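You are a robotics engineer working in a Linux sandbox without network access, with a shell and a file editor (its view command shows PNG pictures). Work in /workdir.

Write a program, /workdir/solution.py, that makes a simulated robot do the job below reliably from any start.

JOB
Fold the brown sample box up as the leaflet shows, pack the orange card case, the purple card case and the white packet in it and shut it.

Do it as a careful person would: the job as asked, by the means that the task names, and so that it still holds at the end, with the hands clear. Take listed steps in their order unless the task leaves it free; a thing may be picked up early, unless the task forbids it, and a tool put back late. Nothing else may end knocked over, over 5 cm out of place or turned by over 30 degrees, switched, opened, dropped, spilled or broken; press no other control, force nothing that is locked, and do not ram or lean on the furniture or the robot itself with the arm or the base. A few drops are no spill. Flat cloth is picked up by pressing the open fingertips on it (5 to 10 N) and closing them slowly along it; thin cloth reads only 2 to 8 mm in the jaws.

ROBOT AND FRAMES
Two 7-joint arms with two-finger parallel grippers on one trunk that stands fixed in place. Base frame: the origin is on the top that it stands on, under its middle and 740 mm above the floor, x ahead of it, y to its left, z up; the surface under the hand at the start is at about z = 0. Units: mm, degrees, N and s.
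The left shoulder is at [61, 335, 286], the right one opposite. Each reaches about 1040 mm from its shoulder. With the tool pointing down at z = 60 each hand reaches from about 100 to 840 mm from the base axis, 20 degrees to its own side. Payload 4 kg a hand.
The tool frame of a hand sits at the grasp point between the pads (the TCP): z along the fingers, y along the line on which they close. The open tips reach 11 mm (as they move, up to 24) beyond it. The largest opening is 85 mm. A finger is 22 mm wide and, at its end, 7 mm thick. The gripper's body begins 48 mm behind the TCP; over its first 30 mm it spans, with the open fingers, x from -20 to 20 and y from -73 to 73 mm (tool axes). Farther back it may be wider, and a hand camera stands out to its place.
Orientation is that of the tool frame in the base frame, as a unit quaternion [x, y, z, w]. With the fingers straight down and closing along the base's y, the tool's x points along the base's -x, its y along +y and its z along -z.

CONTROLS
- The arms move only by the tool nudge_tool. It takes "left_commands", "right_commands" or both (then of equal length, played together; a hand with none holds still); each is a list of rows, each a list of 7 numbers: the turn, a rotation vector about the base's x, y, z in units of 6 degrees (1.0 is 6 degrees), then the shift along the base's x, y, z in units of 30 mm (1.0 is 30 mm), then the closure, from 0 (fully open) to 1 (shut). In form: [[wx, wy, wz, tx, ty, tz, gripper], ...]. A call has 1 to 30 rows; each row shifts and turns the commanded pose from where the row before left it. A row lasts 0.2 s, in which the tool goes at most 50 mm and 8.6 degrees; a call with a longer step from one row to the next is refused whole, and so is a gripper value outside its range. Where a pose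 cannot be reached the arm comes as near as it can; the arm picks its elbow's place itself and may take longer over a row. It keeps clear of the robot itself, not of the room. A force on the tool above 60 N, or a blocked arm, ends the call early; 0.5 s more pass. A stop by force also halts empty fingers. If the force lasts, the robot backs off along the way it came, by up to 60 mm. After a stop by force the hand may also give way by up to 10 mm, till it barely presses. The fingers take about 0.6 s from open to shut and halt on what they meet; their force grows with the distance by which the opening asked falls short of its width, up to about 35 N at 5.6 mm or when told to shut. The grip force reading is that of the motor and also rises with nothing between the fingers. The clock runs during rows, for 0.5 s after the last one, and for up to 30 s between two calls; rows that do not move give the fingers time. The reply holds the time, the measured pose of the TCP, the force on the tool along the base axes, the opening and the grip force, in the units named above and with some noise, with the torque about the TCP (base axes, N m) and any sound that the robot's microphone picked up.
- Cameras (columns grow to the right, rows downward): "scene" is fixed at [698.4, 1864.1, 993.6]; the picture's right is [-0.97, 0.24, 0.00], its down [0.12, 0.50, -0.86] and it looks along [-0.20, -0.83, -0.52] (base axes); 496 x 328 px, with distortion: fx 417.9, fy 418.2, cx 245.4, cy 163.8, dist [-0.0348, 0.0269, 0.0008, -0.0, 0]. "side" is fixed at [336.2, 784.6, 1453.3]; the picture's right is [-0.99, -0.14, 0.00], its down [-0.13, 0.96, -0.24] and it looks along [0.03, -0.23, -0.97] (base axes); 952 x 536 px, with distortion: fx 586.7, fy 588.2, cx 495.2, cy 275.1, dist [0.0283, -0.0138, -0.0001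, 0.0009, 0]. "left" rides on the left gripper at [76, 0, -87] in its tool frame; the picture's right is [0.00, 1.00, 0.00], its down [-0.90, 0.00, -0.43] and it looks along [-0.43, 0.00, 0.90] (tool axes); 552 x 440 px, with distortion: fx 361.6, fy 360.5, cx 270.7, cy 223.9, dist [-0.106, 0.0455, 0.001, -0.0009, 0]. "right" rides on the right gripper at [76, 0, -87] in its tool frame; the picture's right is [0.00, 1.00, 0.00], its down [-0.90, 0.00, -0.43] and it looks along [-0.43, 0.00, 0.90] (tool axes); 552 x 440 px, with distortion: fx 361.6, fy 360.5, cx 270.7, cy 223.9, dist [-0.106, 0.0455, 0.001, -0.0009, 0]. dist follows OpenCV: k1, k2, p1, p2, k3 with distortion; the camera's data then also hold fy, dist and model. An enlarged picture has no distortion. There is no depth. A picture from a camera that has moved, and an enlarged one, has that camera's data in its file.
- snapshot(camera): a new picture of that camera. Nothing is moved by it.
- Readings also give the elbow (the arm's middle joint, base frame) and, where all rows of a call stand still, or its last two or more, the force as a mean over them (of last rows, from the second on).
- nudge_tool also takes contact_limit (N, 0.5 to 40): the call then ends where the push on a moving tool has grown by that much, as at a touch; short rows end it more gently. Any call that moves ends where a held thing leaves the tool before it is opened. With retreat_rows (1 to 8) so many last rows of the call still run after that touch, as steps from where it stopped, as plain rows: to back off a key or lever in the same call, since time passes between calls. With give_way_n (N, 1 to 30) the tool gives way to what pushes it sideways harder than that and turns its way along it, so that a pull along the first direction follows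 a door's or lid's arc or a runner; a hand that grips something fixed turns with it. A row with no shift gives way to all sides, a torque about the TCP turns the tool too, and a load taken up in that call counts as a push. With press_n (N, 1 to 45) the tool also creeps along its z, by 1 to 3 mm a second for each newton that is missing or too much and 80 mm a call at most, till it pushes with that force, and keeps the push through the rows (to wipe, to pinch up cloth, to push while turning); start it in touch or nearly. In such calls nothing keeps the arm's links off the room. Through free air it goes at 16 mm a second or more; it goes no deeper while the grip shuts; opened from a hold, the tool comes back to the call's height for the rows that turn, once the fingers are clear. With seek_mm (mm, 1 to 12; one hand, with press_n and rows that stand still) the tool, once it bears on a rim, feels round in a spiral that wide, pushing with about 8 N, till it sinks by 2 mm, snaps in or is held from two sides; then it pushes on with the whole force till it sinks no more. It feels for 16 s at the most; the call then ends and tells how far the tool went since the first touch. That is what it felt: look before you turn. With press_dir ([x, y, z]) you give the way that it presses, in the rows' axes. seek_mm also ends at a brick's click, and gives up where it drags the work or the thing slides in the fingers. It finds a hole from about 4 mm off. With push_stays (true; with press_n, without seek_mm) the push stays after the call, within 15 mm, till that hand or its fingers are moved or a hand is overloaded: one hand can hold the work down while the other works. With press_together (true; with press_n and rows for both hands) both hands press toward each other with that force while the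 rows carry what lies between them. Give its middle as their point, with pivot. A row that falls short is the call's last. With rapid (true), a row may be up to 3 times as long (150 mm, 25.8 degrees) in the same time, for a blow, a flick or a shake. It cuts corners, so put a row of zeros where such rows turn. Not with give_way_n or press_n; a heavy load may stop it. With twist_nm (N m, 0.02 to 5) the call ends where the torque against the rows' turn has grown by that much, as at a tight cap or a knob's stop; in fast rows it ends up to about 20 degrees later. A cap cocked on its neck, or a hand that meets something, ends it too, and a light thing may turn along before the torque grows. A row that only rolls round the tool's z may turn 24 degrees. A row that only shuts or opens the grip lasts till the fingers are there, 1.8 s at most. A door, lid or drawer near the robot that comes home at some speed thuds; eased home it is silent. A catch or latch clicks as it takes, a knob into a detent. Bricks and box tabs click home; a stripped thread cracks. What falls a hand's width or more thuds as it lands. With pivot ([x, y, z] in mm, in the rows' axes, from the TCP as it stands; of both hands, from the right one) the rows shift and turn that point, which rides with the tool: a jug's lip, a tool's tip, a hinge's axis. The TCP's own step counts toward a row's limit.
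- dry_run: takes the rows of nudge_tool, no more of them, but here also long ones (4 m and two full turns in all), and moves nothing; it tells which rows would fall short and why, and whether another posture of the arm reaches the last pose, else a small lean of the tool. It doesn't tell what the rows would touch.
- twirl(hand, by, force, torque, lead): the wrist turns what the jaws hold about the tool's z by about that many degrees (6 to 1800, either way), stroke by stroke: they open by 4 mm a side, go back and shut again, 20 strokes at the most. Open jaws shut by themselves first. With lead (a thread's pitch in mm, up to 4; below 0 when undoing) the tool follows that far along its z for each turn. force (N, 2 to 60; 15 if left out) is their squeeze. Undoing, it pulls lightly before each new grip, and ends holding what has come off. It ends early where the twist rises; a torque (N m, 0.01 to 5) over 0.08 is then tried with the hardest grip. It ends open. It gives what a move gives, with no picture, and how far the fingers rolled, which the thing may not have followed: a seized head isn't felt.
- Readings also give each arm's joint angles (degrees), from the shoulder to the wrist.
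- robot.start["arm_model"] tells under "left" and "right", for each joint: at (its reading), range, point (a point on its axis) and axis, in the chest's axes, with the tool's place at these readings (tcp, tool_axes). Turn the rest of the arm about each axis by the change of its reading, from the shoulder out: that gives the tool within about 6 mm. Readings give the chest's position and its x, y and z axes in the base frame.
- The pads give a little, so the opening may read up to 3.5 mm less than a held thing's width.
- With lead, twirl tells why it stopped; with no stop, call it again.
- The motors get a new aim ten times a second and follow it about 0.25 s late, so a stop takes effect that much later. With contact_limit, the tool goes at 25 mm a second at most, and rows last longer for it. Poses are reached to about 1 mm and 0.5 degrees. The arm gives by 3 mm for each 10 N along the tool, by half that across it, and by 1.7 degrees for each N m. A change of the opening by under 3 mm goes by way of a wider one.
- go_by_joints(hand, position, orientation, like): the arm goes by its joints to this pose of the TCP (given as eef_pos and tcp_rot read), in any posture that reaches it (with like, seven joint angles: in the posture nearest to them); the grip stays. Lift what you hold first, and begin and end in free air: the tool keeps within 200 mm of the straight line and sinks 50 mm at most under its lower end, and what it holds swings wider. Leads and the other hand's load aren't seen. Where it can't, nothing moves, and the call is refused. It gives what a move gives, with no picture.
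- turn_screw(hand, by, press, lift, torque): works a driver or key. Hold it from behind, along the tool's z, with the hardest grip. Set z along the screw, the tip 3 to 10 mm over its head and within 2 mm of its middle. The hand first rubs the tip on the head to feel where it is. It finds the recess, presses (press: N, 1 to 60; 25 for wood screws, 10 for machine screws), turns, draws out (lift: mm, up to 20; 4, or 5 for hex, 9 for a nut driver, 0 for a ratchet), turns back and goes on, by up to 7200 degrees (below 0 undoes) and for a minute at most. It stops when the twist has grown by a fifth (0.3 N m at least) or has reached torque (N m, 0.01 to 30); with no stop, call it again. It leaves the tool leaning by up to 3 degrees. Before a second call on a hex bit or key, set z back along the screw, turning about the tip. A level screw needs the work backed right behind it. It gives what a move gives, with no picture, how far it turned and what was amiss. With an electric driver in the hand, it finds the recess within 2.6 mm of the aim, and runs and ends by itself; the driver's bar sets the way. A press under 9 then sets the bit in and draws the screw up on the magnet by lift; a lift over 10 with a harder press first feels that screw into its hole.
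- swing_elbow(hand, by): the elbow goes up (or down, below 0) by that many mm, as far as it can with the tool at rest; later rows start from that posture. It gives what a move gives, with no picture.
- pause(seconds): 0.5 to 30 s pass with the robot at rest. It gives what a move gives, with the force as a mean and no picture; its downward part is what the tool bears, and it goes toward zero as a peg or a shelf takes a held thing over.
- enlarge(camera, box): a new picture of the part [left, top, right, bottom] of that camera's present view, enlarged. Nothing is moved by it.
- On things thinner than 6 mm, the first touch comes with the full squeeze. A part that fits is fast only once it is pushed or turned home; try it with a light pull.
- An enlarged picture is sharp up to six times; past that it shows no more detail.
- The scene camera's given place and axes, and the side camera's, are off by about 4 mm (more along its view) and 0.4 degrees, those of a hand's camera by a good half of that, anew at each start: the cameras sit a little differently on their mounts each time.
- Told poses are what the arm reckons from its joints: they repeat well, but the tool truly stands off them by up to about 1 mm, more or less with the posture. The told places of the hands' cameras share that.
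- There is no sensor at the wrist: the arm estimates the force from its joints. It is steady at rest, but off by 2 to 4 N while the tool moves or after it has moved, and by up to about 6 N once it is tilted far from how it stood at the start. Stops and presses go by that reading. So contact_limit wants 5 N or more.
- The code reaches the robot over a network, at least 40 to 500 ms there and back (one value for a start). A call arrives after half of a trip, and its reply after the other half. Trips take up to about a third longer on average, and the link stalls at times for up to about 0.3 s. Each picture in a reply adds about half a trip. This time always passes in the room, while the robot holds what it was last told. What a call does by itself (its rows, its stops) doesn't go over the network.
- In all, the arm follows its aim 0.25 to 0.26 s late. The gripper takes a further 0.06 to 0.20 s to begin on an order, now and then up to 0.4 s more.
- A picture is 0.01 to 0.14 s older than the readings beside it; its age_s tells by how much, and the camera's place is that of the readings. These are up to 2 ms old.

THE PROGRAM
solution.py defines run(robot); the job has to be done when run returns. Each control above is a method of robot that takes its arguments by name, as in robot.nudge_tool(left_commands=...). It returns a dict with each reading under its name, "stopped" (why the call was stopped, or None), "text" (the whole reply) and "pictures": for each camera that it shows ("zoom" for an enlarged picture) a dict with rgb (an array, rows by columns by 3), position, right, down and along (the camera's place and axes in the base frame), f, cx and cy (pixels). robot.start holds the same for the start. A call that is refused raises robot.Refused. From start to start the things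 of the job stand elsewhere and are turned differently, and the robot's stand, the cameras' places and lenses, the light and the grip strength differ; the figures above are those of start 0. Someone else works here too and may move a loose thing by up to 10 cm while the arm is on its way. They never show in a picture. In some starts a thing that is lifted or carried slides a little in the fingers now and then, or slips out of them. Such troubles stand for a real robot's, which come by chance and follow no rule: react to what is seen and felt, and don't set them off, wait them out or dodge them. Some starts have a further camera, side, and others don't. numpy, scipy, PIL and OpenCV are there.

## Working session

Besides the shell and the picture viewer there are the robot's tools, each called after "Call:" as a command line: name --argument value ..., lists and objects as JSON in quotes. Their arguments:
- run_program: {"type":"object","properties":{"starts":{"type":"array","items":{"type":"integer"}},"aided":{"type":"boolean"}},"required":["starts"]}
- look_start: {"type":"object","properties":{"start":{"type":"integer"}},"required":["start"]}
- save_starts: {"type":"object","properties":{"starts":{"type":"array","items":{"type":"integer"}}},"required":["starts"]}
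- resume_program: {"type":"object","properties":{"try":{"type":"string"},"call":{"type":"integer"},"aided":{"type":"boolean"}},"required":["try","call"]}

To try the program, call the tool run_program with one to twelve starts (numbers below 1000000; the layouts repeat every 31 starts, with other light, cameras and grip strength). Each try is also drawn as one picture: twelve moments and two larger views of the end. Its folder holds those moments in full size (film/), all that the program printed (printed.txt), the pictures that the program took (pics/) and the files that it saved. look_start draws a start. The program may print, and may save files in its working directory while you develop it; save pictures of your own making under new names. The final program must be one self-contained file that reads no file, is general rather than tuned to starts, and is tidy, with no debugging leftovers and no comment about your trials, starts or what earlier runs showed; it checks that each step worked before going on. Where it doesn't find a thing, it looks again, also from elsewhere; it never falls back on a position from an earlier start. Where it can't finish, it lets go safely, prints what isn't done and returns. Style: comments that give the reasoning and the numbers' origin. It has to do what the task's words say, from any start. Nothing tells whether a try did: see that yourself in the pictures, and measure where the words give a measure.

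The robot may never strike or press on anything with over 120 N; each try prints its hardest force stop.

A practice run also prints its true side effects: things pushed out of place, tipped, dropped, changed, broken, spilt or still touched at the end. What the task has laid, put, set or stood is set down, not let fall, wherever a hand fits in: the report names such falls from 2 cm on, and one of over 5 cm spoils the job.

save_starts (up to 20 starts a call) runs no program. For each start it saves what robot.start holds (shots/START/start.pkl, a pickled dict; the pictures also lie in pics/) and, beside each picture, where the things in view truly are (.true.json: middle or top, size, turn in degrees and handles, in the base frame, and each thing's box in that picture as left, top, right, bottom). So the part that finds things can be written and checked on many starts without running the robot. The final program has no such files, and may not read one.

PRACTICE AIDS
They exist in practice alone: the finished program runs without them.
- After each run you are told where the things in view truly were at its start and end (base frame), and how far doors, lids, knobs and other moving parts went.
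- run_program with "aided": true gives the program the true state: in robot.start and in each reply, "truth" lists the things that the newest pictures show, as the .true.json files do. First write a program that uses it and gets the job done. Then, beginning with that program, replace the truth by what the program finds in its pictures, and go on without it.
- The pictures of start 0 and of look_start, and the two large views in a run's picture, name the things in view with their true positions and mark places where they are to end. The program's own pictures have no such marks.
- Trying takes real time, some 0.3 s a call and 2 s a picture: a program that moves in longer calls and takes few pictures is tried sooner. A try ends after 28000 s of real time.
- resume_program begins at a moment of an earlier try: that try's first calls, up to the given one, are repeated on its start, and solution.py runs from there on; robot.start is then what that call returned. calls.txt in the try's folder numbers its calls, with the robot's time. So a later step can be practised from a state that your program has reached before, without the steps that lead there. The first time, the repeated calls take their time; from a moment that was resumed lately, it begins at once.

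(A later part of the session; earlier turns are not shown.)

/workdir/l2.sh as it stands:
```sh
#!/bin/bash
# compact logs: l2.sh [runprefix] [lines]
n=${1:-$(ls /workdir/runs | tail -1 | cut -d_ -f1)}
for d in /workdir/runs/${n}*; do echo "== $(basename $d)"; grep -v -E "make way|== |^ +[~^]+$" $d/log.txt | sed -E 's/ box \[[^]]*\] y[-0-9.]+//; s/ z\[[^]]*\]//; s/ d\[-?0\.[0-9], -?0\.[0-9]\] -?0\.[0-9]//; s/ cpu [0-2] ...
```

Call:
run_program --starts '[26,0,7,3,12,6]' --aided true

```text
start 26: the program ran to its end; ended at 479 s after 174 calls; force stops 0; side effects: none; picture: runs/070_start26/film.png
truly, at the start (base frame, mm): brown sample box middle [218.0, 77.0, 2.0], turned 172.0 degrees; orange card case middle [474.0, -4.0, 9.0], turned -36.0 degrees; brown sample box inside top [218.0, 75.0, 3.0], turned 172.0 degrees; purple card case middle [364.0, -264.0, 9.0], turned -152.0 degrees; white packet middle [483.0, -217.0, 10.0], turned -101.0 degrees; brown sample box left front ear middle [374.0, 152.0, 2.0], turned to -0.0 degrees (shut 90.0, open 0.0); brown sample box left side middle [361.0, 56.0, 2.0], turned to 0.0 degrees (shut 90.0, open 0.0); brown sample box left back ear middle [347.0, -36.0, 2.0], turned to 0.0 degrees (shut 90.0, open 0.0); brown sample box front wall middle [231.0, 170.0, 2.0], turned to -0.0 degrees (shut 90.0, open 0.0); brown sample box wall top middle [235.0, 196.0, 2.0], turned to -0.0 degrees (shut 90.0, open 0.0); brown sample box inner wall middle [239.0, 221.0, 2.0], turned to -0.0 degrees (shut 90.0, open 0.0); brown sample box left lid wing middle [324.0, -127.0, 2.0], turned to 0.0 degrees (shut 90.0, open 0.0); brown sample box back wall middle [204.0, -16.0, 2.0], turned to -0.0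 degrees (shut 90.0, open 0.0); brown sample box lid flap middle [179.0, -188.0, 2.0], turned to 0.0 degrees (shut 90.0, open 0.0); brown sample box lid middle [191.0, -104.0, 2.0], turned to -0.0 degrees (shut 90.0, open 0.0); brown sample box right front ear middle [89.0, 194.0, 2.0], turned to -0.0 degrees (shut 90.0, open 0.0)
truly, at the end (base frame, mm): brown sample box middle [421.0, -27.0, 2.0], turned -178.0 degrees; orange card case middle [485.0, -29.0, 12.0], turned -178.0 degrees; brown sample box inside top [421.0, -29.0, 3.0], turned -178.0 degrees; purple card case middle [359.0, -33.0, 12.0], turned 2.0 degrees; white packet middle [422.0, -34.0, 13.0], turned -179.0 degrees; brown sample box wall top middle [419.0, 41.0, 47.0], turned to 85.2 degrees (shut 90.0, open 0.0); brown sample box lid flap middle [419.0, 34.0, 28.0], turned to 85.2 degrees (shut 90.0, open 0.0); brown sample box inner wall middle [419.0, 38.0, 25.0], turned to 95.4 degrees (shut 90.0, open 0.0); brown sample box front wall middle [419.0, 45.0, 24.0], turned to 89.4 degrees (shut 90.0, open 0.0); brown sample box lid middle [421.0, -34.0, 47.0], turned to 92.8 degrees (shut 90.0, open 0.0); brown sample box back wall middle [423.0, -100.0, 24.0], turned to 87.2 degrees (shut 90.0, open 0.0); brown sample box left front ear middle [512.0, 44.0, 25.0], turned to 89.6 degrees (shut 90.0, open 0.0); brown sample box left back ear middle [519.0, -93.0, 24.0], turned to 89.5 degrees (shut 90.0, open 0.0); brown sample box right back ear middle [326.0, -98.0, 24.0], turned to 89.5 degrees (shut 90.0, open 0.0); brown sample box left lid wing middle [539.0, -28.0, 30.0], turned to 88.0 degrees (shut 90.0, open 0.0); brown sample box right lid wing middle [303.0, -35.0, 30.0], turned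 to 87.5 degrees (shut 90.0, open 0.0)
truly, parts that move: brown sample box left front ear turns from 90 (shut) to 0 (open) degrees: -0 at the start, -32.1 to 133.7 on the way, 89.6 at the end; brown sample box left side turns from 90 (shut) to 0 (open) degrees: 0 at the start, 0 to 148.8 on the way, 88.8 at the end; brown sample box left back ear turns from 90 (shut) to 0 (open) degrees: 0 at the start, -32 to 136 on the way, 89.5 at the end; brown sample box front wall turns from 90 (shut) to 0 (open) degrees: -0 at the start, -0 to 90.6 on the way, 89.4 at the end; brown sample box wall top turns from 90 (shut) to 0 (open) degrees: -0 at the start, -0 to 86.7 on the way, 85.2 at the end; brown sample box inner wall turns from 90 (shut) to 0 (open) degrees: -0 at the start, -0 to 106.9 on the way, 95.4 at the end; brown sample box left lid wing turns from 90 (shut) to 0 (open) degrees: 0 at the start, 0 to 88.1 on the way, 88 at the end; brown sample box back wall turns from 90 (shut) to 0 (open) degrees: -0 at the start, -0.4 to 90.6 on the way, 87.2 at the end

start 0: the program ran to its end; ended at 509 s after 187 calls; force stops 0; side effects: none; picture: runs/070_start0/film.png
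truly, at the start (base frame, mm): brown sample box middle [246.0, 448.0, 2.0], turned -115.0 degrees; orange card case middle [462.0, 703.0, 9.0], turned 139.0 degrees; brown sample box inside top [247.0, 447.0, 3.0], turned -115.0 degrees; purple card case middle [647.0, 402.0, 9.0], turned -30.0 degrees; white packet middle [598.0, 247.0, 10.0], turned -86.0 degrees; leaflet middle [349.0, -71.0, 133.0], turned -148.0 degrees; brown sample box left lid wing middle [471.0, 492.0, 2.0], turned to 0.0 degrees (shut 90.0, open 0.0); brown sample box lid middle [412.0, 371.0, 2.0], turned to -0.0 degrees (shut 90.0, open 0.0); brown sample box left back ear middle [391.0, 540.0, 2.0], turned to 0.0 degrees (shut 90.0, open 0.0); brown sample box back wall middle [331.0, 409.0, 2.0], turned to -0.0 degrees (shut 90.0, open 0.0); brown sample box lid flap middle [489.0, 336.0, 2.0], turned to 0.0 degrees (shut 90.0, open 0.0); brown sample box left side middle [306.0, 579.0, 2.0], turned to 0.0 degrees (shut 90.0, open 0.0); brown sample box right lid wing middle [358.0, 248.0, 2.0], turned to 0.0 degrees (shut 90.0, open 0.0); brown sample box right back ear middle [270.0, 278.0, 2.0], turned to 0.0 degrees (shut 90.0, open 0.0); brown sample box left front ear middle [218.0, 619.0, 2.0], turned to -0.0 degrees (shut 90.0, open 0.0); brown sample box front wall middle [160.0, 488.0, 2.0], turned to -0.0 degrees (shut 90.0, open 0.0)
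truly, at the end (base frame, mm): brown sample box middle [337.0, 403.0, 2.0], turned -163.0 degrees; orange card case middle [565.0, 814.0, 9.0], turned 140.0 degrees; brown sample box inside top [338.0, 401.0, 3.0], turned -163.0 degrees; purple card case middle [670.0, 360.0, 9.0], turned -34.0 degrees; white packet middle [670.0, 220.0, 10.0], turned -87.0 degrees; brown sample box lid flap middle [414.0, 148.0, 32.0], turned to 0.0 degrees (shut 90.0, open 0.0); brown sample box lid middle [390.0, 229.0, 19.0], turned to 0.0 degrees (shut 90.0, open 0.0); brown sample box back wall middle [365.0, 313.0, 5.0], turned to 8.9 degrees (shut 90.0, open 0.0); brown sample box right lid wing middle [278.0, 194.0, 36.0], turned to 88.1 degrees (shut 90.0, open 0.0); brown sample box right back ear middle [266.0, 307.0, 24.0], turned to 83.7 degrees (shut 90.0, open 0.0); brown sample box left back ear middle [450.0, 362.0, 24.0], turned to 83.0 degrees (shut 90.0, open 0.0); brown sample box left lid wing middle [503.0, 262.0, 36.0], turned to 87.7 degrees (shut 90.0, open 0.0); brown sample box right side middle [221.0, 368.0, 24.0], turned to 89.6 degrees (shut 90.0, open 0.0); leaflet middle [349.0, -71.0, 133.0], turned -148.0 degrees; brown sample box left side middle [454.0, 438.0, 24.0], turned to 89.6 degrees (shut 90.0, open 0.0); brown sample box wall top middle [318.0, 468.0, 47.0], turned to 87.0 degrees (shut 90.0, open 0.0)
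truly, parts that move: brown sample box left lid wing turns from 90 (shut) to 0 (open) degrees: 0 at the start, 0 to 87.8 on the way, 87.7 at the end; brown sample box lid turns from 90 (shut) to 0 (open) degrees: -0 at the start, -0 to 1.3 on the way, 0 at the end; brown sample box left back ear turns from 90 (shut) to 0 (open) degrees: 0 at the start, -35.5 to 137.8 on the way, 83 at the end; brown sample box back wall turns from 90 (shut) to 0 (open) degrees: -0 at the start, -0.7 to 8.9 on the way, 8.9 at the end; brown sample box lid flap turns from 90 (shut) to 0 (open) degrees: 0 at the start, 0 to 1.2 on the way, 0 at the end; brown sample box left side turns from 90 (shut) to 0 (open) degrees: 0 at the start, 0 to 149.7 on the way, 89.6 at the end; brown sample box right lid wing turns from 90 (shut) to 0 (open) degrees: 0 at the start, 0 to 88.2 on the way, 88.1 at the end; brown sample box right back ear turns from 90 (shut) to 0 (open) degrees: 0 at the start, -62.6 to 148.5 on the way, 83.7 at the end

start 7: the program ran to its end; ended at 110 s after 41 calls; force stops 0; side effects: samples left front ear is still touched; picture: runs/070_start7/film.png
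truly, at the start (base frame, mm): brown sample box middle [259.0, -411.0, 2.0], turned -54.0 degrees; orange card case middle [107.0, -51.0, 9.0], turned -44.0 degrees; brown sample box inside top [261.0, -410.0, 3.0], turned -54.0 degrees; purple card case middle [166.0, -138.0, 9.0], turned -13.0 degrees; white packet middle [299.0, 54.0, 10.0], turned -118.0 degrees; brown sample box right back ear middle [420.0, -472.0, 2.0], turned to 0.0 degrees (shut 90.0, open 0.0); brown sample box right side middle [344.0, -528.0, 2.0], turned to 0.0 degrees (shut 90.0, open 0.0); brown sample box right lid wing middle [489.0, -410.0, 2.0], turned to 0.0 degrees (shut 90.0, open 0.0); brown sample box left lid wing middle [331.0, -193.0, 2.0], turned to 0.0 degrees (shut 90.0, open 0.0); brown sample box right front ear middle [266.0, -584.0, 2.0], turned to -0.0 degrees (shut 90.0, open 0.0); brown sample box back wall middle [336.0, -356.0, 2.0], turned to -0.0 degrees (shut 90.0, open 0.0); brown sample box left back ear middle [250.0, -239.0, 2.0], turned to 0.0 degrees (shut 90.0, open 0.0); brown sample box lid flap middle [476.0, -253.0, 2.0], turned to 0.0 degrees (shut 90.0, open 0.0); brown sample box lid middle [408.0, -303.0, 2.0], turned to -0.0 degrees (shut 90.0, open 0.0); brown sample box front wall middle [183.0, -466.0, 2.0], turned to -0.0 degrees (shut 90.0, open 0.0); leaflet middle [720.0, -263.0, 133.0], turned -55.0 degrees
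truly, at the end (base frame, mm): brown sample box middle [288.0, -411.0, 2.0], turned -54.0 degrees; orange card case middle [-31.0, -165.0, 9.0], turned -65.0 degrees; brown sample box inside top [289.0, -410.0, 3.0], turned -54.0 degrees; purple card case middle [166.0, -138.0, 9.0], turned -13.0 degrees; white packet middle [299.0, 54.0, 10.0], turned -118.0 degrees; brown sample box right side middle [372.0, -528.0, 2.0], turned to 0.1 degrees (shut 90.0, open 0.0); brown sample box front wall middle [211.0, -466.0, 2.0], turned to 0.1 degrees (shut 90.0, open 0.0); brown sample box back wall middle [365.0, -356.0, 2.0], turned to -0.1 degrees (shut 90.0, open 0.0); brown sample box right front ear middle [293.0, -584.0, 2.0], turned to 0.0 degrees (shut 90.0, open 0.0); brown sample box wall top middle [190.0, -481.0, 2.0], turned to -0.0 degrees (shut 90.0, open 0.0); brown sample box right back ear middle [448.0, -473.0, 2.0], turned to 0.2 degrees (shut 90.0, open 0.0); brown sample box inner wall middle [170.0, -496.0, 2.0], turned to -0.0 degrees (shut 90.0, open 0.0); brown sample box left side middle [216.0, -310.0, 24.0], turned to 84.2 degrees (shut 90.0, open 0.0); brown sample box lid middle [437.0, -304.0, 2.0], turned to 0.0 degrees (shut 90.0, open 0.0); brown sample box left front ear middle [132.0, -356.0, 23.0], turned to -23.5 degrees (shut 90.0, open 0.0); brown sample box left back ear middle [279.0, -247.0, 22.0], turned to -36.2 degrees (shut 90.0, open 0.0)
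truly, parts that move: brown sample box right back ear turns from 90 (shut) to 0 (open) degrees: 0 at the start, 0 to 0.2 on the way, 0.2 at the end; brown sample box right side turns from 90 (shut) to 0 (open) degrees: 0 at the start, 0 to 0.1 on the way, 0.1 at the end; brown sample box right lid wing turns from 90 (shut) to 0 (open) degrees: 0 at the start, 0 to 0 on the way, 0 at the end; brown sample box left lid wing turns from 90 (shut) to 0 (open) degrees: 0 at the start, 0 to 0 on the way, 0 at the end; brown sample box right front ear turns from 90 (shut) to 0 (open) degrees: -0 at the start, -0 to -0 on the way, 0 at the end; brown sample box back wall turns from 90 (shut) to 0 (open) degrees: -0 at the start, -0.1 to 0.1 on the way, -0.1 at the end; brown sample box left back ear turns from 90 (shut) to 0 (open) degrees: 0 at the start, -48.4 to 0.2 on the way, -36.2 at the end; brown sample box lid flap turns from 90 (shut) to 0 (open) degrees: 0 at the start, 0 to 0 on the way, 0 at the end

start 3: the program ran to its end; ended at 624 s after 234 calls; force stops 0; side effects: none; picture: runs/070_start3/film.png
truly, at the start (base frame, mm): brown sample box middle [197.0, -139.0, 2.0], turned 168.0 degrees; orange card case middle [466.0, -113.0, 9.0], turned 131.0 degrees; brown sample box inside top [197.0, -141.0, 3.0], turned 168.0 degrees; purple card case middle [458.0, -284.0, 9.0], turned -84.0 degrees; white packet middle [272.0, -491.0, 10.0], turned 158.0 degrees; brown sample box left front ear middle [358.0, -74.0, 2.0], turned to -0.0 degrees (shut 90.0, open 0.0); brown sample box left side middle [339.0, -169.0, 2.0], turned to 0.0 degrees (shut 90.0, open 0.0); brown sample box left lid wing middle [290.0, -349.0, 2.0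], turned to 0.0 degrees (shut 90.0, open 0.0); brown sample box inner wall middle [228.0, 3.0, 2.0], turned to -0.0 degrees (shut 90.0, open 0.0); brown sample box wall top middle [222.0, -21.0, 2.0], turned to -0.0 degrees (shut 90.0, open 0.0)
truly, at the end (base frame, mm): brown sample box middle [375.0, -274.0, 2.0], turned 79.0 degrees; orange card case middle [375.0, -310.0, 12.0], turned 82.0 degrees; brown sample box inside top [373.0, -273.0, 3.0], turned 79.0 degrees; purple card case middle [399.0, -204.0, 12.0], turned -101.0 degrees; white packet middle [369.0, -255.0, 13.0], turned -97.0 degrees; brown sample box lid middle [296.0, -258.0, 101.0], turned to 54.4 degrees (shut 90.0, open 0.0); brown sample box lid flap middle [333.0, -265.0, 168.0], turned to 64.1 degrees (shut 90.0, open 0.0); brown sample box right lid wing middle [336.0, -146.0, 99.0], turned to 88.2 degrees (shut 90.0, open 0.0); brown sample box left lid wing middle [290.0, -377.0, 99.0], turned to 88.1 degrees (shut 90.0, open 0.0); brown sample box wall top middle [442.0, -287.0, 47.0], turned to 89.6 degrees (shut 90.0, open 0.0); brown sample box back wall middle [291.0, -257.0, 19.0], turned to 52.2 degrees (shut 90.0, open 0.0); brown sample box right back ear middle [326.0, -166.0, 24.0], turned to 87.4 degrees (shut 90.0, open 0.0); brown sample box front wall middle [446.0, -288.0, 24.0], turned to 89.3 degrees (shut 90.0, open 0.0); brown sample box left side middle [351.0, -393.0, 24.0], turned to 90.4 degrees (shut 90.0, open 0.0); brown sample box left back ear middle [288.0, -354.0, 24.0], turned to 87.3 degrees (shut 90.0, open 0.0); brown sample box right side middle [399.0, -155.0, 24.0], turned to 90.5 degrees (shut 90.0, open 0.0)
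truly, parts that move: brown sample box left front ear turns from 90 (shut) to 0 (open) degrees: -0 at the start, -34.9 to 89.6 on the way, 89.6 at the end; brown sample box left side turns from 90 (shut) to 0 (open) degrees: 0 at the start, 0 to 149.5 on the way, 90.4 at the end; brown sample box left lid wing turns from 90 (shut) to 0 (open) degrees: 0 at the start, 0 to 88.3 on the way, 88.1 at the end; brown sample box inner wall turns from 90 (shut) to 0 (open) degrees: -0 at the start, -0 to 107.3 on the way, 92.7 at the end; brown sample box wall top turns from 90 (shut) to 0 (open) degrees: -0 at the start, -0 to 89.9 on the way, 89.6 at the end; brown sample box front wall turns from 90 (shut) to 0 (open) degrees: -0 at the start, -0 to 89.7 on the way, 89.3 at the end; brown sample box back wall turns from 90 (shut) to 0 (open) degrees: -0 at the start, -0.4 to 90.6 on the way, 52.2 at the end; brown sample box left back ear turns from 90 (shut) to 0 (open) degrees: 0 at the start, -34.8 to 135.8 on the way, 87.3 at the end

start 12: the program ran to its end; ended at 117 s after 41 calls; force stops 0; side effects: sample chips is still touched; picture: runs/070_start12/film.png
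truly, at the start (base frame, mm): brown sample box middle [131.0, 122.0, 2.0], turned 124.0 degrees; orange card case middle [273.0, -137.0, 9.0], turned -88.0 degrees; brown sample box inside top [130.0, 121.0, 3.0], turned 124.0 degrees; purple card case middle [234.0, -395.0, 9.0], turned -13.0 degrees; white packet middle [32.0, -211.0, 10.0], turned -155.0 degrees; brown sample box left front ear middle [292.0, 56.0, 2.0], turned to -0.0 degrees (shut 90.0, open 0.0); brown sample box left side middle [212.0, 2.0, 2.0], turned to 0.0 degrees (shut 90.0, open 0.0); brown sample box inner wall middle [252.0, 203.0, 2.0], turned to -0.0 degrees (shut 90.0, open 0.0); brown sample box wall top middle [231.0, 189.0, 2.0], turned to -0.0 degrees (shut 90.0, open 0.0); brown sample box front wall middle [210.0, 175.0, 2.0], turned to -0.0 degrees (shut 90.0, open 0.0); brown sample box left back ear middle [134.0, -49.0, 2.0], turned to 0.0 degrees (shut 90.0, open 0.0)
truly, at the end (base frame, mm): brown sample box middle [160.0, 150.0, 2.0], turned 124.0 degrees; orange card case middle [391.0, -410.0, 9.0], turned -143.0 degrees; brown sample box inside top [159.0, 149.0, 3.0], turned 124.0 degrees; purple card case middle [285.0, -480.0, 9.0], turned -26.0 degrees; white packet middle [32.0, -211.0, 131.0], turned -155.0 degrees; brown sample box left lid wing middle [81.0, -65.0, 2.0], turned to 0.0 degrees (shut 90.0, open 0.0); brown sample box left back ear middle [164.0, -15.0, 22.0], turned to -33.2 degrees (shut 90.0, open 0.0); brown sample box lid flap middle [-62.0, 1.0, 2.0], turned to -0.0 degrees (shut 90.0, open 0.0); leaflet middle [-253.0, -151.0, 133.0], turned 133.0 degrees; brown sample box lid middle [9.0, 48.0, 2.0], turned to 0.0 degrees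 (shut 90.0, open 0.0); brown sample box back wall middle [82.0, 98.0, 2.0], turned to -0.0 degrees (shut 90.0, open 0.0); brown sample box left side middle [230.0, 47.0, 24.0], turned to 81.3 degrees (shut 90.0, open 0.0); brown sample box right lid wing middle [-69.0, 157.0, 2.0], turned to 0.1 degrees (shut 90.0, open 0.0); brown sample box left front ear middle [315.0, 86.0, 21.0], turned to -32.7 degrees (shut 90.0, open 0.0)
truly, parts that move: brown sample box left front ear turns from 90 (shut) to 0 (open) degrees: -0 at the start, -40 to -0 on the way, -32.7 at the end; brown sample box left side turns from 90 (shut) to 0 (open) degrees: 0 at the start, 0 to 150.9 on the way, 81.3 at the end; brown sample box inner wall turns from 90 (shut) to 0 (open) degrees: -0 at the start, -0 to -0 on the way, -0 at the end; brown sample box wall top turns from 90 (shut) to 0 (open) degrees: -0 at the start, -0 to -0 on the way, -0 at the end; brown sample box front wall turns from 90 (shut) to 0 (open) degrees: -0 at the start, -0 to 0.1 on the way, 0.1 at the end; brown sample box left back ear turns from 90 (shut) to 0 (open) degrees: 0 at the start, -40 to 0.3 on the way, -33.2 at the end; brown sample box back wall turns from 90 (shut) to 0 (open) degrees: -0 at the start, -0 to 0.2 on the way, -0 at the end; brown sample box right side turns from 90 (shut) to 0 (open) degrees: 0 at the start, 0 to 0.3 on the way, 0.3 at the end

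start 6: the program ran to its end; ended at 633 s after 282 calls; force stops 0; side effects: none; picture: runs/070_start6/film.png
truly, at the start (base frame, mm): brown sample box middle [264.0, 451.0, 2.0], turned -153.0 degrees; orange card case middle [592.0, 567.0, 9.0], turned 63.0 degrees; brown sample box inside top [264.0, 450.0, 3.0], turned -153.0 degrees; purple card case middle [768.0, 249.0, 9.0], turned 47.0 degrees; white packet middle [628.0, 430.0, 10.0], turned -18.0 degrees; leaflet middle [433.0, -26.0, 133.0], turned -135.0 degrees; brown sample box left front ear middle [347.0, 604.0, 2.0], turned to -0.0 degrees (shut 90.0, open 0.0); brown sample box left side middle [392.0, 518.0, 2.0], turned to 0.0 degrees (shut 90.0, open 0.0); brown sample box left back ear middle [435.0, 435.0, 2.0], turned to 0.0 degrees (shut 90.0, open 0.0); brown sample box lid flap middle [387.0, 214.0, 2.0], turned to 0.0 degrees (shut 90.0, open 0.0); brown sample box front wall middle [220.0, 535.0, 2.0], turned to -0.0 degrees (shut 90.0, open 0.0); brown sample box wall top middle [208.0, 558.0, 2.0], turned to -0.0 degrees (shut 90.0, open 0.0); brown sample box inner wall middle [197.0, 580.0, 2.0], turned to -0.0 degrees (shut 90.0, open 0.0); brown sample box left lid wing middle [468.0, 348.0, 2.0], turned to 0.0 degrees (shut 90.0, open 0.0); brown sample box back wall middle [307.0, 368.0, 2.0], turned to -0.0 degrees (shut 90.0, open 0.0); brown sample box right lid wing middle [231.0, 224.0, 2.0], turned to 0.0 degrees (shut 90.0, open 0.0)
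truly, at the end (base frame, mm): brown sample box middle [323.0, 366.0, 2.0], turned 163.0 degrees; orange card case middle [383.0, 346.0, 12.0], turned -17.0 degrees; brown sample box inside top [323.0, 364.0, 3.0], turned 163.0 degrees; purple card case middle [180.0, 10.0, 9.0], turned -59.0 degrees; white packet middle [774.0, 395.0, 10.0], turned -23.0 degrees; brown sample box lid flap middle [249.0, 123.0, 52.0], turned to 53.2 degrees (shut 90.0, open 0.0); brown sample box lid middle [270.0, 193.0, 23.0], turned to 0.0 degrees (shut 90.0, open 0.0); brown sample box right lid wing middle [158.0, 228.0, 40.0], turned to 87.7 degrees (shut 90.0, open 0.0); leaflet middle [433.0, -26.0, 133.0], turned -135.0 degrees; brown sample box left lid wing middle [383.0, 159.0, 40.0], turned to 87.9 degrees (shut 90.0, open 0.0); brown sample box back wall middle [296.0, 276.0, 6.0], turned to 11.1 degrees (shut 90.0, open 0.0); brown sample box right back ear middle [209.0, 325.0, 25.0], turned to 79.4 degrees (shut 90.0, open 0.0); brown sample box left back ear middle [395.0, 270.0, 24.0], turned to 83.6 degrees (shut 90.0, open 0.0); brown sample box right side middle [207.0, 402.0, 24.0], turned to 88.7 degrees (shut 90.0, open 0.0); brown sample box left side middle [439.0, 331.0, 24.0], turned to 90.2 degrees (shut 90.0, open 0.0)
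truly, parts that move: brown sample box left front ear turns from 90 (shut) to 0 (open) degrees: -0 at the start, -43.1 to 144.6 on the way, 89.6 at the end; brown sample box left side turns from 90 (shut) to 0 (open) degrees: 0 at the start, 0 to 151.9 on the way, 90.2 at the end; brown sample box left back ear turns from 90 (shut) to 0 (open) degrees: 0 at the start, -43.1 to 148.2 on the way, 83.6 at the end; brown sample box lid flap turns from 90 (shut) to 0 (open) degrees: 0 at the start, 0 to 63.8 on the way, 53.2 at the end; brown sample box front wall turns from 90 (shut) to 0 (open) degrees: -0 at the start, -0 to 89.7 on the way, 89.4 at the end; brown sample box wall top turns from 90 (shut) to 0 (open) degrees: -0 at the start, -0 to 86.4 on the way, 80.8 at the end; brown sample box inner wall turns from 90 (shut) to 0 (open) degrees: -0 at the start, -0 to 106.7 on the way, 98.2 at the end; brown sample box left lid wing turns from 90 (shut) to 0 (open) degrees: 0 at the start, 0 to 88 on the way, 87.9 at the end
```

```bash
cd /workdir; ./l2.sh
```

```text
== 070_start0
[2] -- carry purple by left from [647, 402, 0] to [670, 360, 0] y-34;[10] -- slide to [266, 428] y-114 by left at [-80, 0, 6];[16] look t=40 d[-3.1, -9.4] -0.9 ;[21] plan 7 right cam 172 hold [-55, -25, 6];[24] look t=71 d[-7.5, -0.5] 2.0 RS=150 RFE=-53 RBE=-49;[24] -- carry orange by left from [462, 703, 0] to [565, 815, 0] y140;[34] look t=104 d[-14.2, 8.6] -1.3 RS=88 RFE=-29 RBE=-33;[41] -- carry white packet by left from [598, 247, 0] to [670, 220, 0] y-87;[50] -- slide to [383, 351] y14 by left at [122, 0, 16];[61] plan 13 right cam 85 hold [-15, 25, 11] cpu 20;[64] look t=183 LS=84 LFE=-33 LBE=-33 RFE=-27;[74] plan 30 right cam 45 hold [70, 25, 6];[76] look t=209 LS=80 LFE=82;[87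] plan 31 left cam 0 hold [-35, 0, 6];[89] look t=231 RS=82 RFE=78;[94] plan 14 right cam 5 hold [70, 35, 6];[96] look t=253 d[-0.4, 1.5] -0.8 FW=47 WT=26;[96] -- slide to [369, 268] y29 by right at [-122, 0, 16];[107] plan 21 right cam 90 hold [0, 185, 6]; TEXT 110 heard: click, click;[112] look t=292 FW=89 WT=87 IW=92 LS=90 LFE=90 RS=90 RFE=90;[117] plan 15 right cam -90 hold [0, 160, 9];[119] look t=314 LBE=84;[119] -- slide to [337, 403] y-163 by left at [-122, 0, 16];[131] plan 25 right cam -135 hold [-35, 0, 8];[133] look t=356 RBE=84;[141] plan 29 left cam -90 hold [45, 102, 3];[143] look t=377 TILT7 BW=7;[147] plan 35 left cam 172 hold [55, 195, 3];[149] look t=399 TILT8 LW=88;[156] plan 31 right cam -85 hold [-20, 170, 5];[158] look t=425 d[1.0, -0.3] 0.0 TILT8 ;[160] plan 39 right cam -85 hold [-20, 170, 5];[162] look t=439 TILT8 RW=88;[166] plan 13 right cam -175 hold [15, 150, 5];[168] look t=458 d[0.3, 1.0] 0.0 TILT9 ;[170] plan 15 right cam -175 hold [15, 150, 5];[172] look t=469 TILT9 ;[174] plan 15 right cam -175 hold [15, 150, 5];[176] look t=481 TILT9 ;[178] plan 15 right cam -175 hold [15, 150, 5];[180] look t=492 TILT9 ;[182] plan 15 right cam -175 hold [15, 150, 5];[184] look t=504 TILT9 ;cpu 27.85952828 wall 588.3665697574615;Traceback (most recent call last):; File "solution.py", line 1882, in run; try: main(robot); File "solution.py", line 1899, in main; j.fold_up(); j.pack(); j.shut(); print('DONE'); File "solution.py", line 1451, in fold_up; raise Trouble(f"the {stroke.name} would not fold");<run_path>.Trouble: the lid flap would not fold;;

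== 070_start12
[2] -- slide to [171, 162] y124 by right at [0, 0, 3];[7] look t=26 d[-2.9, 15.6] 0.2 ;[12] plan 14 right cam -95 hold [55, 25, 9];[15] look t=56 LS=81 LFE=-33 LBE=-33;[15] -- carry orange by right from [273, -137, 0] to [390, -410, 0] y-144;[24] -- carry purple by right from [234, -395, 0] to [285, -480, 0] y-26;[33] -- carry white packet by left from [32, -211, 0] to [-240, 115, 0] y-161;cpu 23.118085979 wall 140.01750540733337;^^^^^^^^^^^^^^^^^^^^^^^^^^^^^^^^^^^^^^^^^^^^^^^^^^^^^^^^^^^^^^^^^^^^^; File "solution.py", line 1505, in clear_away; self.carry(name, hand, grip, parked); File "solution.py", line 1856, in g; r=f(j,*a,**k); File "solution.py", line 1479, in carry; self.travel(hand, above, [grip.placed(target)], as_balls((item.balls()[:, :3] - take.tcp) @ take.axes, 10)); File "solution.py", line 1318, in travel; self.make_way(OTHER[hand], hand, goal, then); File "solution.py", line 1856, in g; r=f(j,*a,**k); File "solution.py", line 1346, in make_way; raise Trouble(f"no place to take the {hand} hand out of the way");<run_path>.Trouble: no place to take the right hand out of the way;;

== 070_start26
[7] plan 31 right cam -95 hold [55, 0, 6];[10] look t=45 LS=84 LFE=-31 LBE=-31;[10] -- carry orange by right from [474, -4, 0] to [705, -235, 0] y-66;[19] -- carry purple by right from [364, -264, 0] to [355, -445, 0] y-186;[27] -- carry white packet by right from [483, -217, 0] to [635, -375, 0] y-120;[32] -- carry white packet by right from [575, -217, 0] to [635, -375, 0] y-116;[40] -- slide to [420, -25] y-177 by right at [-122, 0, 16];[49] plan 26 left cam 85 hold [-55, 25, 3] cpu 3;[52] look t=143 RS=84 RFE=-34 RBE=-34;[57] plan 35 left cam 135 hold [70, -25, 3];[59] look t=165 d[0.7, 1.0] -0.5 LS=80 LFE=79;[63] plan 29 right cam -135 hold [-35,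 25, 6];[65] look t=181 RS=80 RFE=78;[71] plan 26 left cam -175 hold [70, 35, 6];[73] look t=207 FW=47 WT=26;[78] plan 31 left cam 90 hold [0, 185, 6]; TEXT 81 heard: click, click;[83] look t=238 FW=89 WT=87 IW=92 LS=89 LFE=90 RS=90 RFE=90;[87] plan 34 right cam 180 hold [35, -25, 3];[89] look t=254 LBE=80;[93] plan 31 left cam 90 hold [-60, 160, 5];[95] look t=270 RBE=83;[100] plan 20 right cam -90 hold [0, 102, 11];[102] look t=292 d[-0.1, 1.1] -0.1 TILT8 WT=80 IW=99 BW=8;[108] plan 35 right cam -172 hold [55, 170, 3];[110] look t=317 TILT9 LW=88;[117] plan 29 left cam 95 hold [-20, 220, 6];[119] look t=343 d[-1.2, 0.0] -1.0 TILT10 RW=87;[124] plan 8 right cam 175 hold [-15, 132, 3];[126] look t=364 TILT10 FL=51;[127] -- carry orange by right from [705, -236, 0] to [485, -28, 3] y-179;[137] -- carry purple by right from [355, -445, 0] to [358, -30, 3] y1;[147] -- carry white packet by right from [635, -375, 0] to [421, -33, 3] y-179;[161] plan 28 right cam 180 hold [0, -69, 55];[171] look t=474 WT=85 IW=95 BW=87 LID=93 FL=85 LBE=90 RBE=90;DONE;cpu 10.2422529 wall 554.9505274295807;

== 070_start3
[7] plan 32 left cam 85 hold [-55, 0, 6];[10] look t=46 RS=81 RFE=-34 RBE=-34;[10] -- carry orange by right from [466, -113, 0] to [600, -270, 0] y109;[19] -- slide to [302, -4] y154 by right at [122, 30, 16];[29] plan 32 left cam 172 hold [55, 25, 6] cpu 11;[32] look t=115 LS=85 LFE=-34 LBE=-34 RS=84;[36] plan 32 left cam 180 hold [60, 95, 6];[38] look t=130 d[-10.4, 20.3] -9.6 LFE=49;[42] look t=140 d[-0.7, -2.7] -0.2 ;[44] plan 35 right cam -90 hold [60, 160, 3];[45] look t=149 LS=80 LFE=82;[50] plan 29 right cam -45 hold [60, 160, 6];[52] look t=166 RS=80 RFE=82;[60] plan 31 left cam -175 hold [70, 15, 6];[62] look t=196 d[-0.6, 1.5] -0.9 FW=45 WT=27 IW=4 LS=82 RS=82;[67]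 plan 27 left cam -90 hold [0, 140, 9]; TEXT 70 heard: click, click;[72] look t=226 FW=89 WT=86 IW=93 LS=90 LFE=90 RS=90 RFE=90;[76] plan 27 left cam -135 hold [0, 95, 6];[78] look t=245 LBE=80;[85] plan 9 left cam 45 hold [0, -25, 3];[87] look t=271 RBE=84;[93] plan 17 left cam 90 hold [45, 102, 6];[95] look t=295 TILT6 BW=6;[105] plan 24 left cam 172 hold [20, 170, 6];[107] look t=322 TILT7 LW=88;[112] plan 13 left cam 172 hold [-20, 170, 6];[114] look t=351 TILT7 RW=88;[114] -- carry purple by right from [458, -284, 0] to [495, -375, 0] y-96;[123] -- slide to [394, -143] y87 by left at [-122, 0, 16];[135] plan 16 left cam 175 hold [0, 132, 6];[137] look t=404 TILT8 ;[139] plan 22 left cam 175 hold [0, 132, 6];[141] look t=415 TILT8 ;[143] plan 22 left cam 175 hold [0, 132, 6];[145] look t=427 TILT8 FL=53;[146] -- carry orange by right from [600, -269, 0] to [388, -207, 3] y86;[154] -- carry purple by right from [496, -374, 0] to [396, -80, 3] y266;[162] -- carry white packet by right from [272, -491, 0] to [388, -143, 3] y266;[176] plan 31 left cam 137 hold [0, -69, 55];[186] look t=523 d[-0.2, 2.2] -0.2 WT=89 BW=84 LID=72 FL=26 LBE=89 RBE=89;[190] plan 33 left cam -137 hold [0, -69, 55];[199] look t=560 d[0.6, 2.8] -0.0 ;[199] -- carry orange by right from [398, -205, 3] to [355, -375, 0] y58;[200] look t=562 d[-13.0, 49.3] -2.4 BW=86 LID=81 FL=28;[200] -- carry orange by right from [345, -215, 3] to [355, -375, 0] y53;[202] look t=565 d[-11.1, 45.2] -3.9 ;[202] -- carry orange by left from [295, -221, 3] to [180, -235, 0] y69;[205] look t=575 d[-94.7, -97.0] 1.5 BW=62 LID=62;[205] -- carry orange by right from [376, -330, 3] to [390, -410, 0] y68;[206] look t=576 d[-0.6, 1.0] -1.4 BW=59 LID=65 FL=45;[210] look t=585 d[-1.1, -3.5] -0.6 BW=57 FL=55;[210] -- carry orange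 by right from [379, -308, 3] to [320, -375, 0] y67;[215] -- carry orange by right from [376, -323, 3] to [320, -375, 0] y70; TEXT 219 stopped in row 4 (right hand): the held thing left the tool; the commanded pose is now the measured one;[221] look t=604 d[-1.1, -1.5] -0.5 BW=53 FL=64;[221] -- carry orange by right from [376, -322, 3] to [320, -375, 0] y71; TEXT 225 stopped in row 4 (right hand): the held thing left the tool; the commanded pose is now the measured one;[227] -- carry orange by right from [374, -313, 3] to [320, -375, 0] y68;cpu 21.350492876 wall 654.9186148643494;Traceback (most recent call last):; File "solution.py", line 1882, in run; try: main(robot); File "solution.py", line 1899, in main; j.fold_up(); j.pack(); j.shut(); print('DONE'); File "solution.py", line 1529, in shut; self.perform(closing_duet(self.box.folds)); File "solution.py", line 1417, in perform; plan = self.prepare(stroke); File "solution.py", line 1856, in g; r=f(j,*a,**k); File "solution.py", line 1396, in prepare; raise Trouble(f"the {blocking[0].name} could not be set aside");<run_path>.Trouble: the orange could not be set aside;;

== 070_start6
[2] -- slide to [324, 431] y-153 by right at [0, 180, 3];[8] look t=28 d[21.5, -16.7] 1.6 ;[11] plan 11 left cam 172 hold [55, 25, 6];[14] look t=56 LS=85 LFE=-35 LBE=-35;[14] -- carry orange by left from [592, 567, 0] to [670, 710, 0] y71;[24] -- carry white packet by left from [628, 430, 0] to [775, 395, 0] y-23;[33] -- slide to [363, 359] y-3 by left at [-122, 0, 16];[43] plan 26 left cam -8 hold [-55, -25, 6] cpu 16;[46] look t=154 RS=85 RFE=-34 RBE=-34;[50] plan 20 right cam 45 hold [-60, 160, 6];[52] look t=171 LS=81 LFE=82;[56] plan 20 left cam 0 hold [-70, 25, 6];[58] look t=189 d[1.6, 19.1] 10.1 RFE=50;[62] plan 25 left cam 0 hold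 [-35, -25, 6];[63] look t=203 RS=81 RFE=79;[63] -- slide to [273, 310] y-7 by left at [122, 0, 16];[77] plan 28 right cam 5 hold [70, 15, 6];[79] look t=243 FW=47 WT=27;[83] plan 13 right cam 90 hold [0, 185, 6]; TEXT 86 heard: click, click;[88] look t=270 FW=89 WT=86 IW=93 LS=90 LFE=90 RS=90 RFE=90;[88] -- slide to [302, 435] y-126 by right at [122, -30, 16]; TEXT 95 right hand out of reach, approached as far as the arm can: row 3 (row 3: the arm would meet the other arm; short by 7.0 mm and 0.0 degrees);[95] look t=289 d[0.9, -2.0] 0.4 ;[98] plan 12 left cam 135 hold [60, 160, 3];[100] look t=305 LBE=84;[105] plan 30 right cam 180 hold [-70, 0, 6];[107] look t=322 RBE=80;[112] plan 17 left cam 90 hold [45, 102, 6];[114] look t=341 d[-0.4, 1.2] -0.3 TILT9 WT=81 IW=98 BW=9 RS=89;[119] plan 13 left cam 172 hold [55, 220, 6];[121] look t=363 TILT10 LW=88;[126] plan 33 right cam -95 hold [-55, 195, 3];[128] look t=387 TILT11 RW=88;[128] -- slide to [323, 366] y163 by left at [-122, 0, 16];[138] plan 29 right cam -82 hold [-15, 150, 9];[140] look t=422 TILT11 FL=53;[141] -- carry orange by left from [670, 711, 0] to [383, 345, 3] y343;[151] -- carry purple by left from [768, 249, 0] to [180, 10, 0] y-61;[161] -- carry purple by left from [180, 10, 0] to [180, 10, 0] y-61;[170] -- carry purple by left from [180, 9, 0] to [180, 10, 0] y-61;[179] -- carry purple by left from [180, 9, 0] to [180, 10, 0] y-61;[187] -- carry purple by left from [180, 10, 0] to [180, 10, 0] y-60;[196] -- carry purple by left from [180, 9, 0] to [180, 10, 0] y-60;[205] -- carry purple by left from [179, 10, 0] to [180, 10, 0] y-60;[214] -- carry purple by left from [180, 10, 0] to [180, 10, 0] y-60;[222] -- carry purple by left from [181, 10, 0] to [180, 10, 0] y-59;[231] -- carry purple by left from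 [180, 9, 0] to [180, 10, 0] y-59;[240] -- carry purple by left from [180, 10, 0] to [180, 10, 0] y-59;[248] -- carry purple by left from [180, 9, 0] to [180, 10, 0] y-59;[256] -- carry purple by left from [181, 11, 0] to [180, 10, 0] y-59;[264] -- carry purple by left from [180, 10, 0] to [180, 10, 0] y-59;[272] -- carry purple by left from [180, 10, 0] to [180, 10, 0] y-59;cpu 23.760804683 wall 618.4016442298889;Traceback (most recent call last):; File "solution.py", line 1882, in run; try: main(robot); File "solution.py", line 1899, in main; j.fold_up(); j.pack(); j.shut(); print('DONE'); File "solution.py", line 1525, in pack; raise Trouble(f"the {self.loose()[0].name} could not be packed");<run_path>.Trouble: the white packet could not be packed;;

== 070_start7
[2] -- slide to [299, -411] y-54 by left at [-80, 0, 3];[10] look t=28 d[-6.6, -10.2] -0.3 ;[15] plan 12 left cam 8 hold [55, 0, 5];[18] look t=59 LS=97 LFE=-27 LBE=-36;[18] -- carry orange by left from [107, -51, 0] to [-30, -165, 0] y-61; TEXT 24 stopped in row 10 (left hand): the held thing left the tool; the commanded pose is now the measured one;[26] -- carry orange by left from [53, -102, 0] to [-30, -165, 0] y-65;[39] -- carry purple by right from [166, -138, 0] to [75, 150, 0] y-31;cpu 16.95427525 wall 147.41782450675964;^^^^^^^^^^^^^^^^^^^^^^^^^^^^^^^^^^^^^^^^^^^^^^^^^^^^^^^^^^^^^^; File "solution.py", line 1505, in clear_away; self.carry(name, hand, grip, parked); File "solution.py", line 1856, in g; r=f(j,*a,**k); File "solution.py", line 1464, in carry; self.travel(hand, grip.placed(item).opened(opening).lifted_to(HOVER), [grip.placed(item), grip.placed(target)]); File "solution.py", line 1318, in travel; self.make_way(OTHER[hand], hand, goal, then); File "solution.py", line 1856, in g; r=f(j,*a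,**k); File "solution.py", line 1346, in make_way; raise Trouble(f"no place to take the {hand} hand out of the way");<run_path>.Trouble: no place to take the left hand out of the way;;
```

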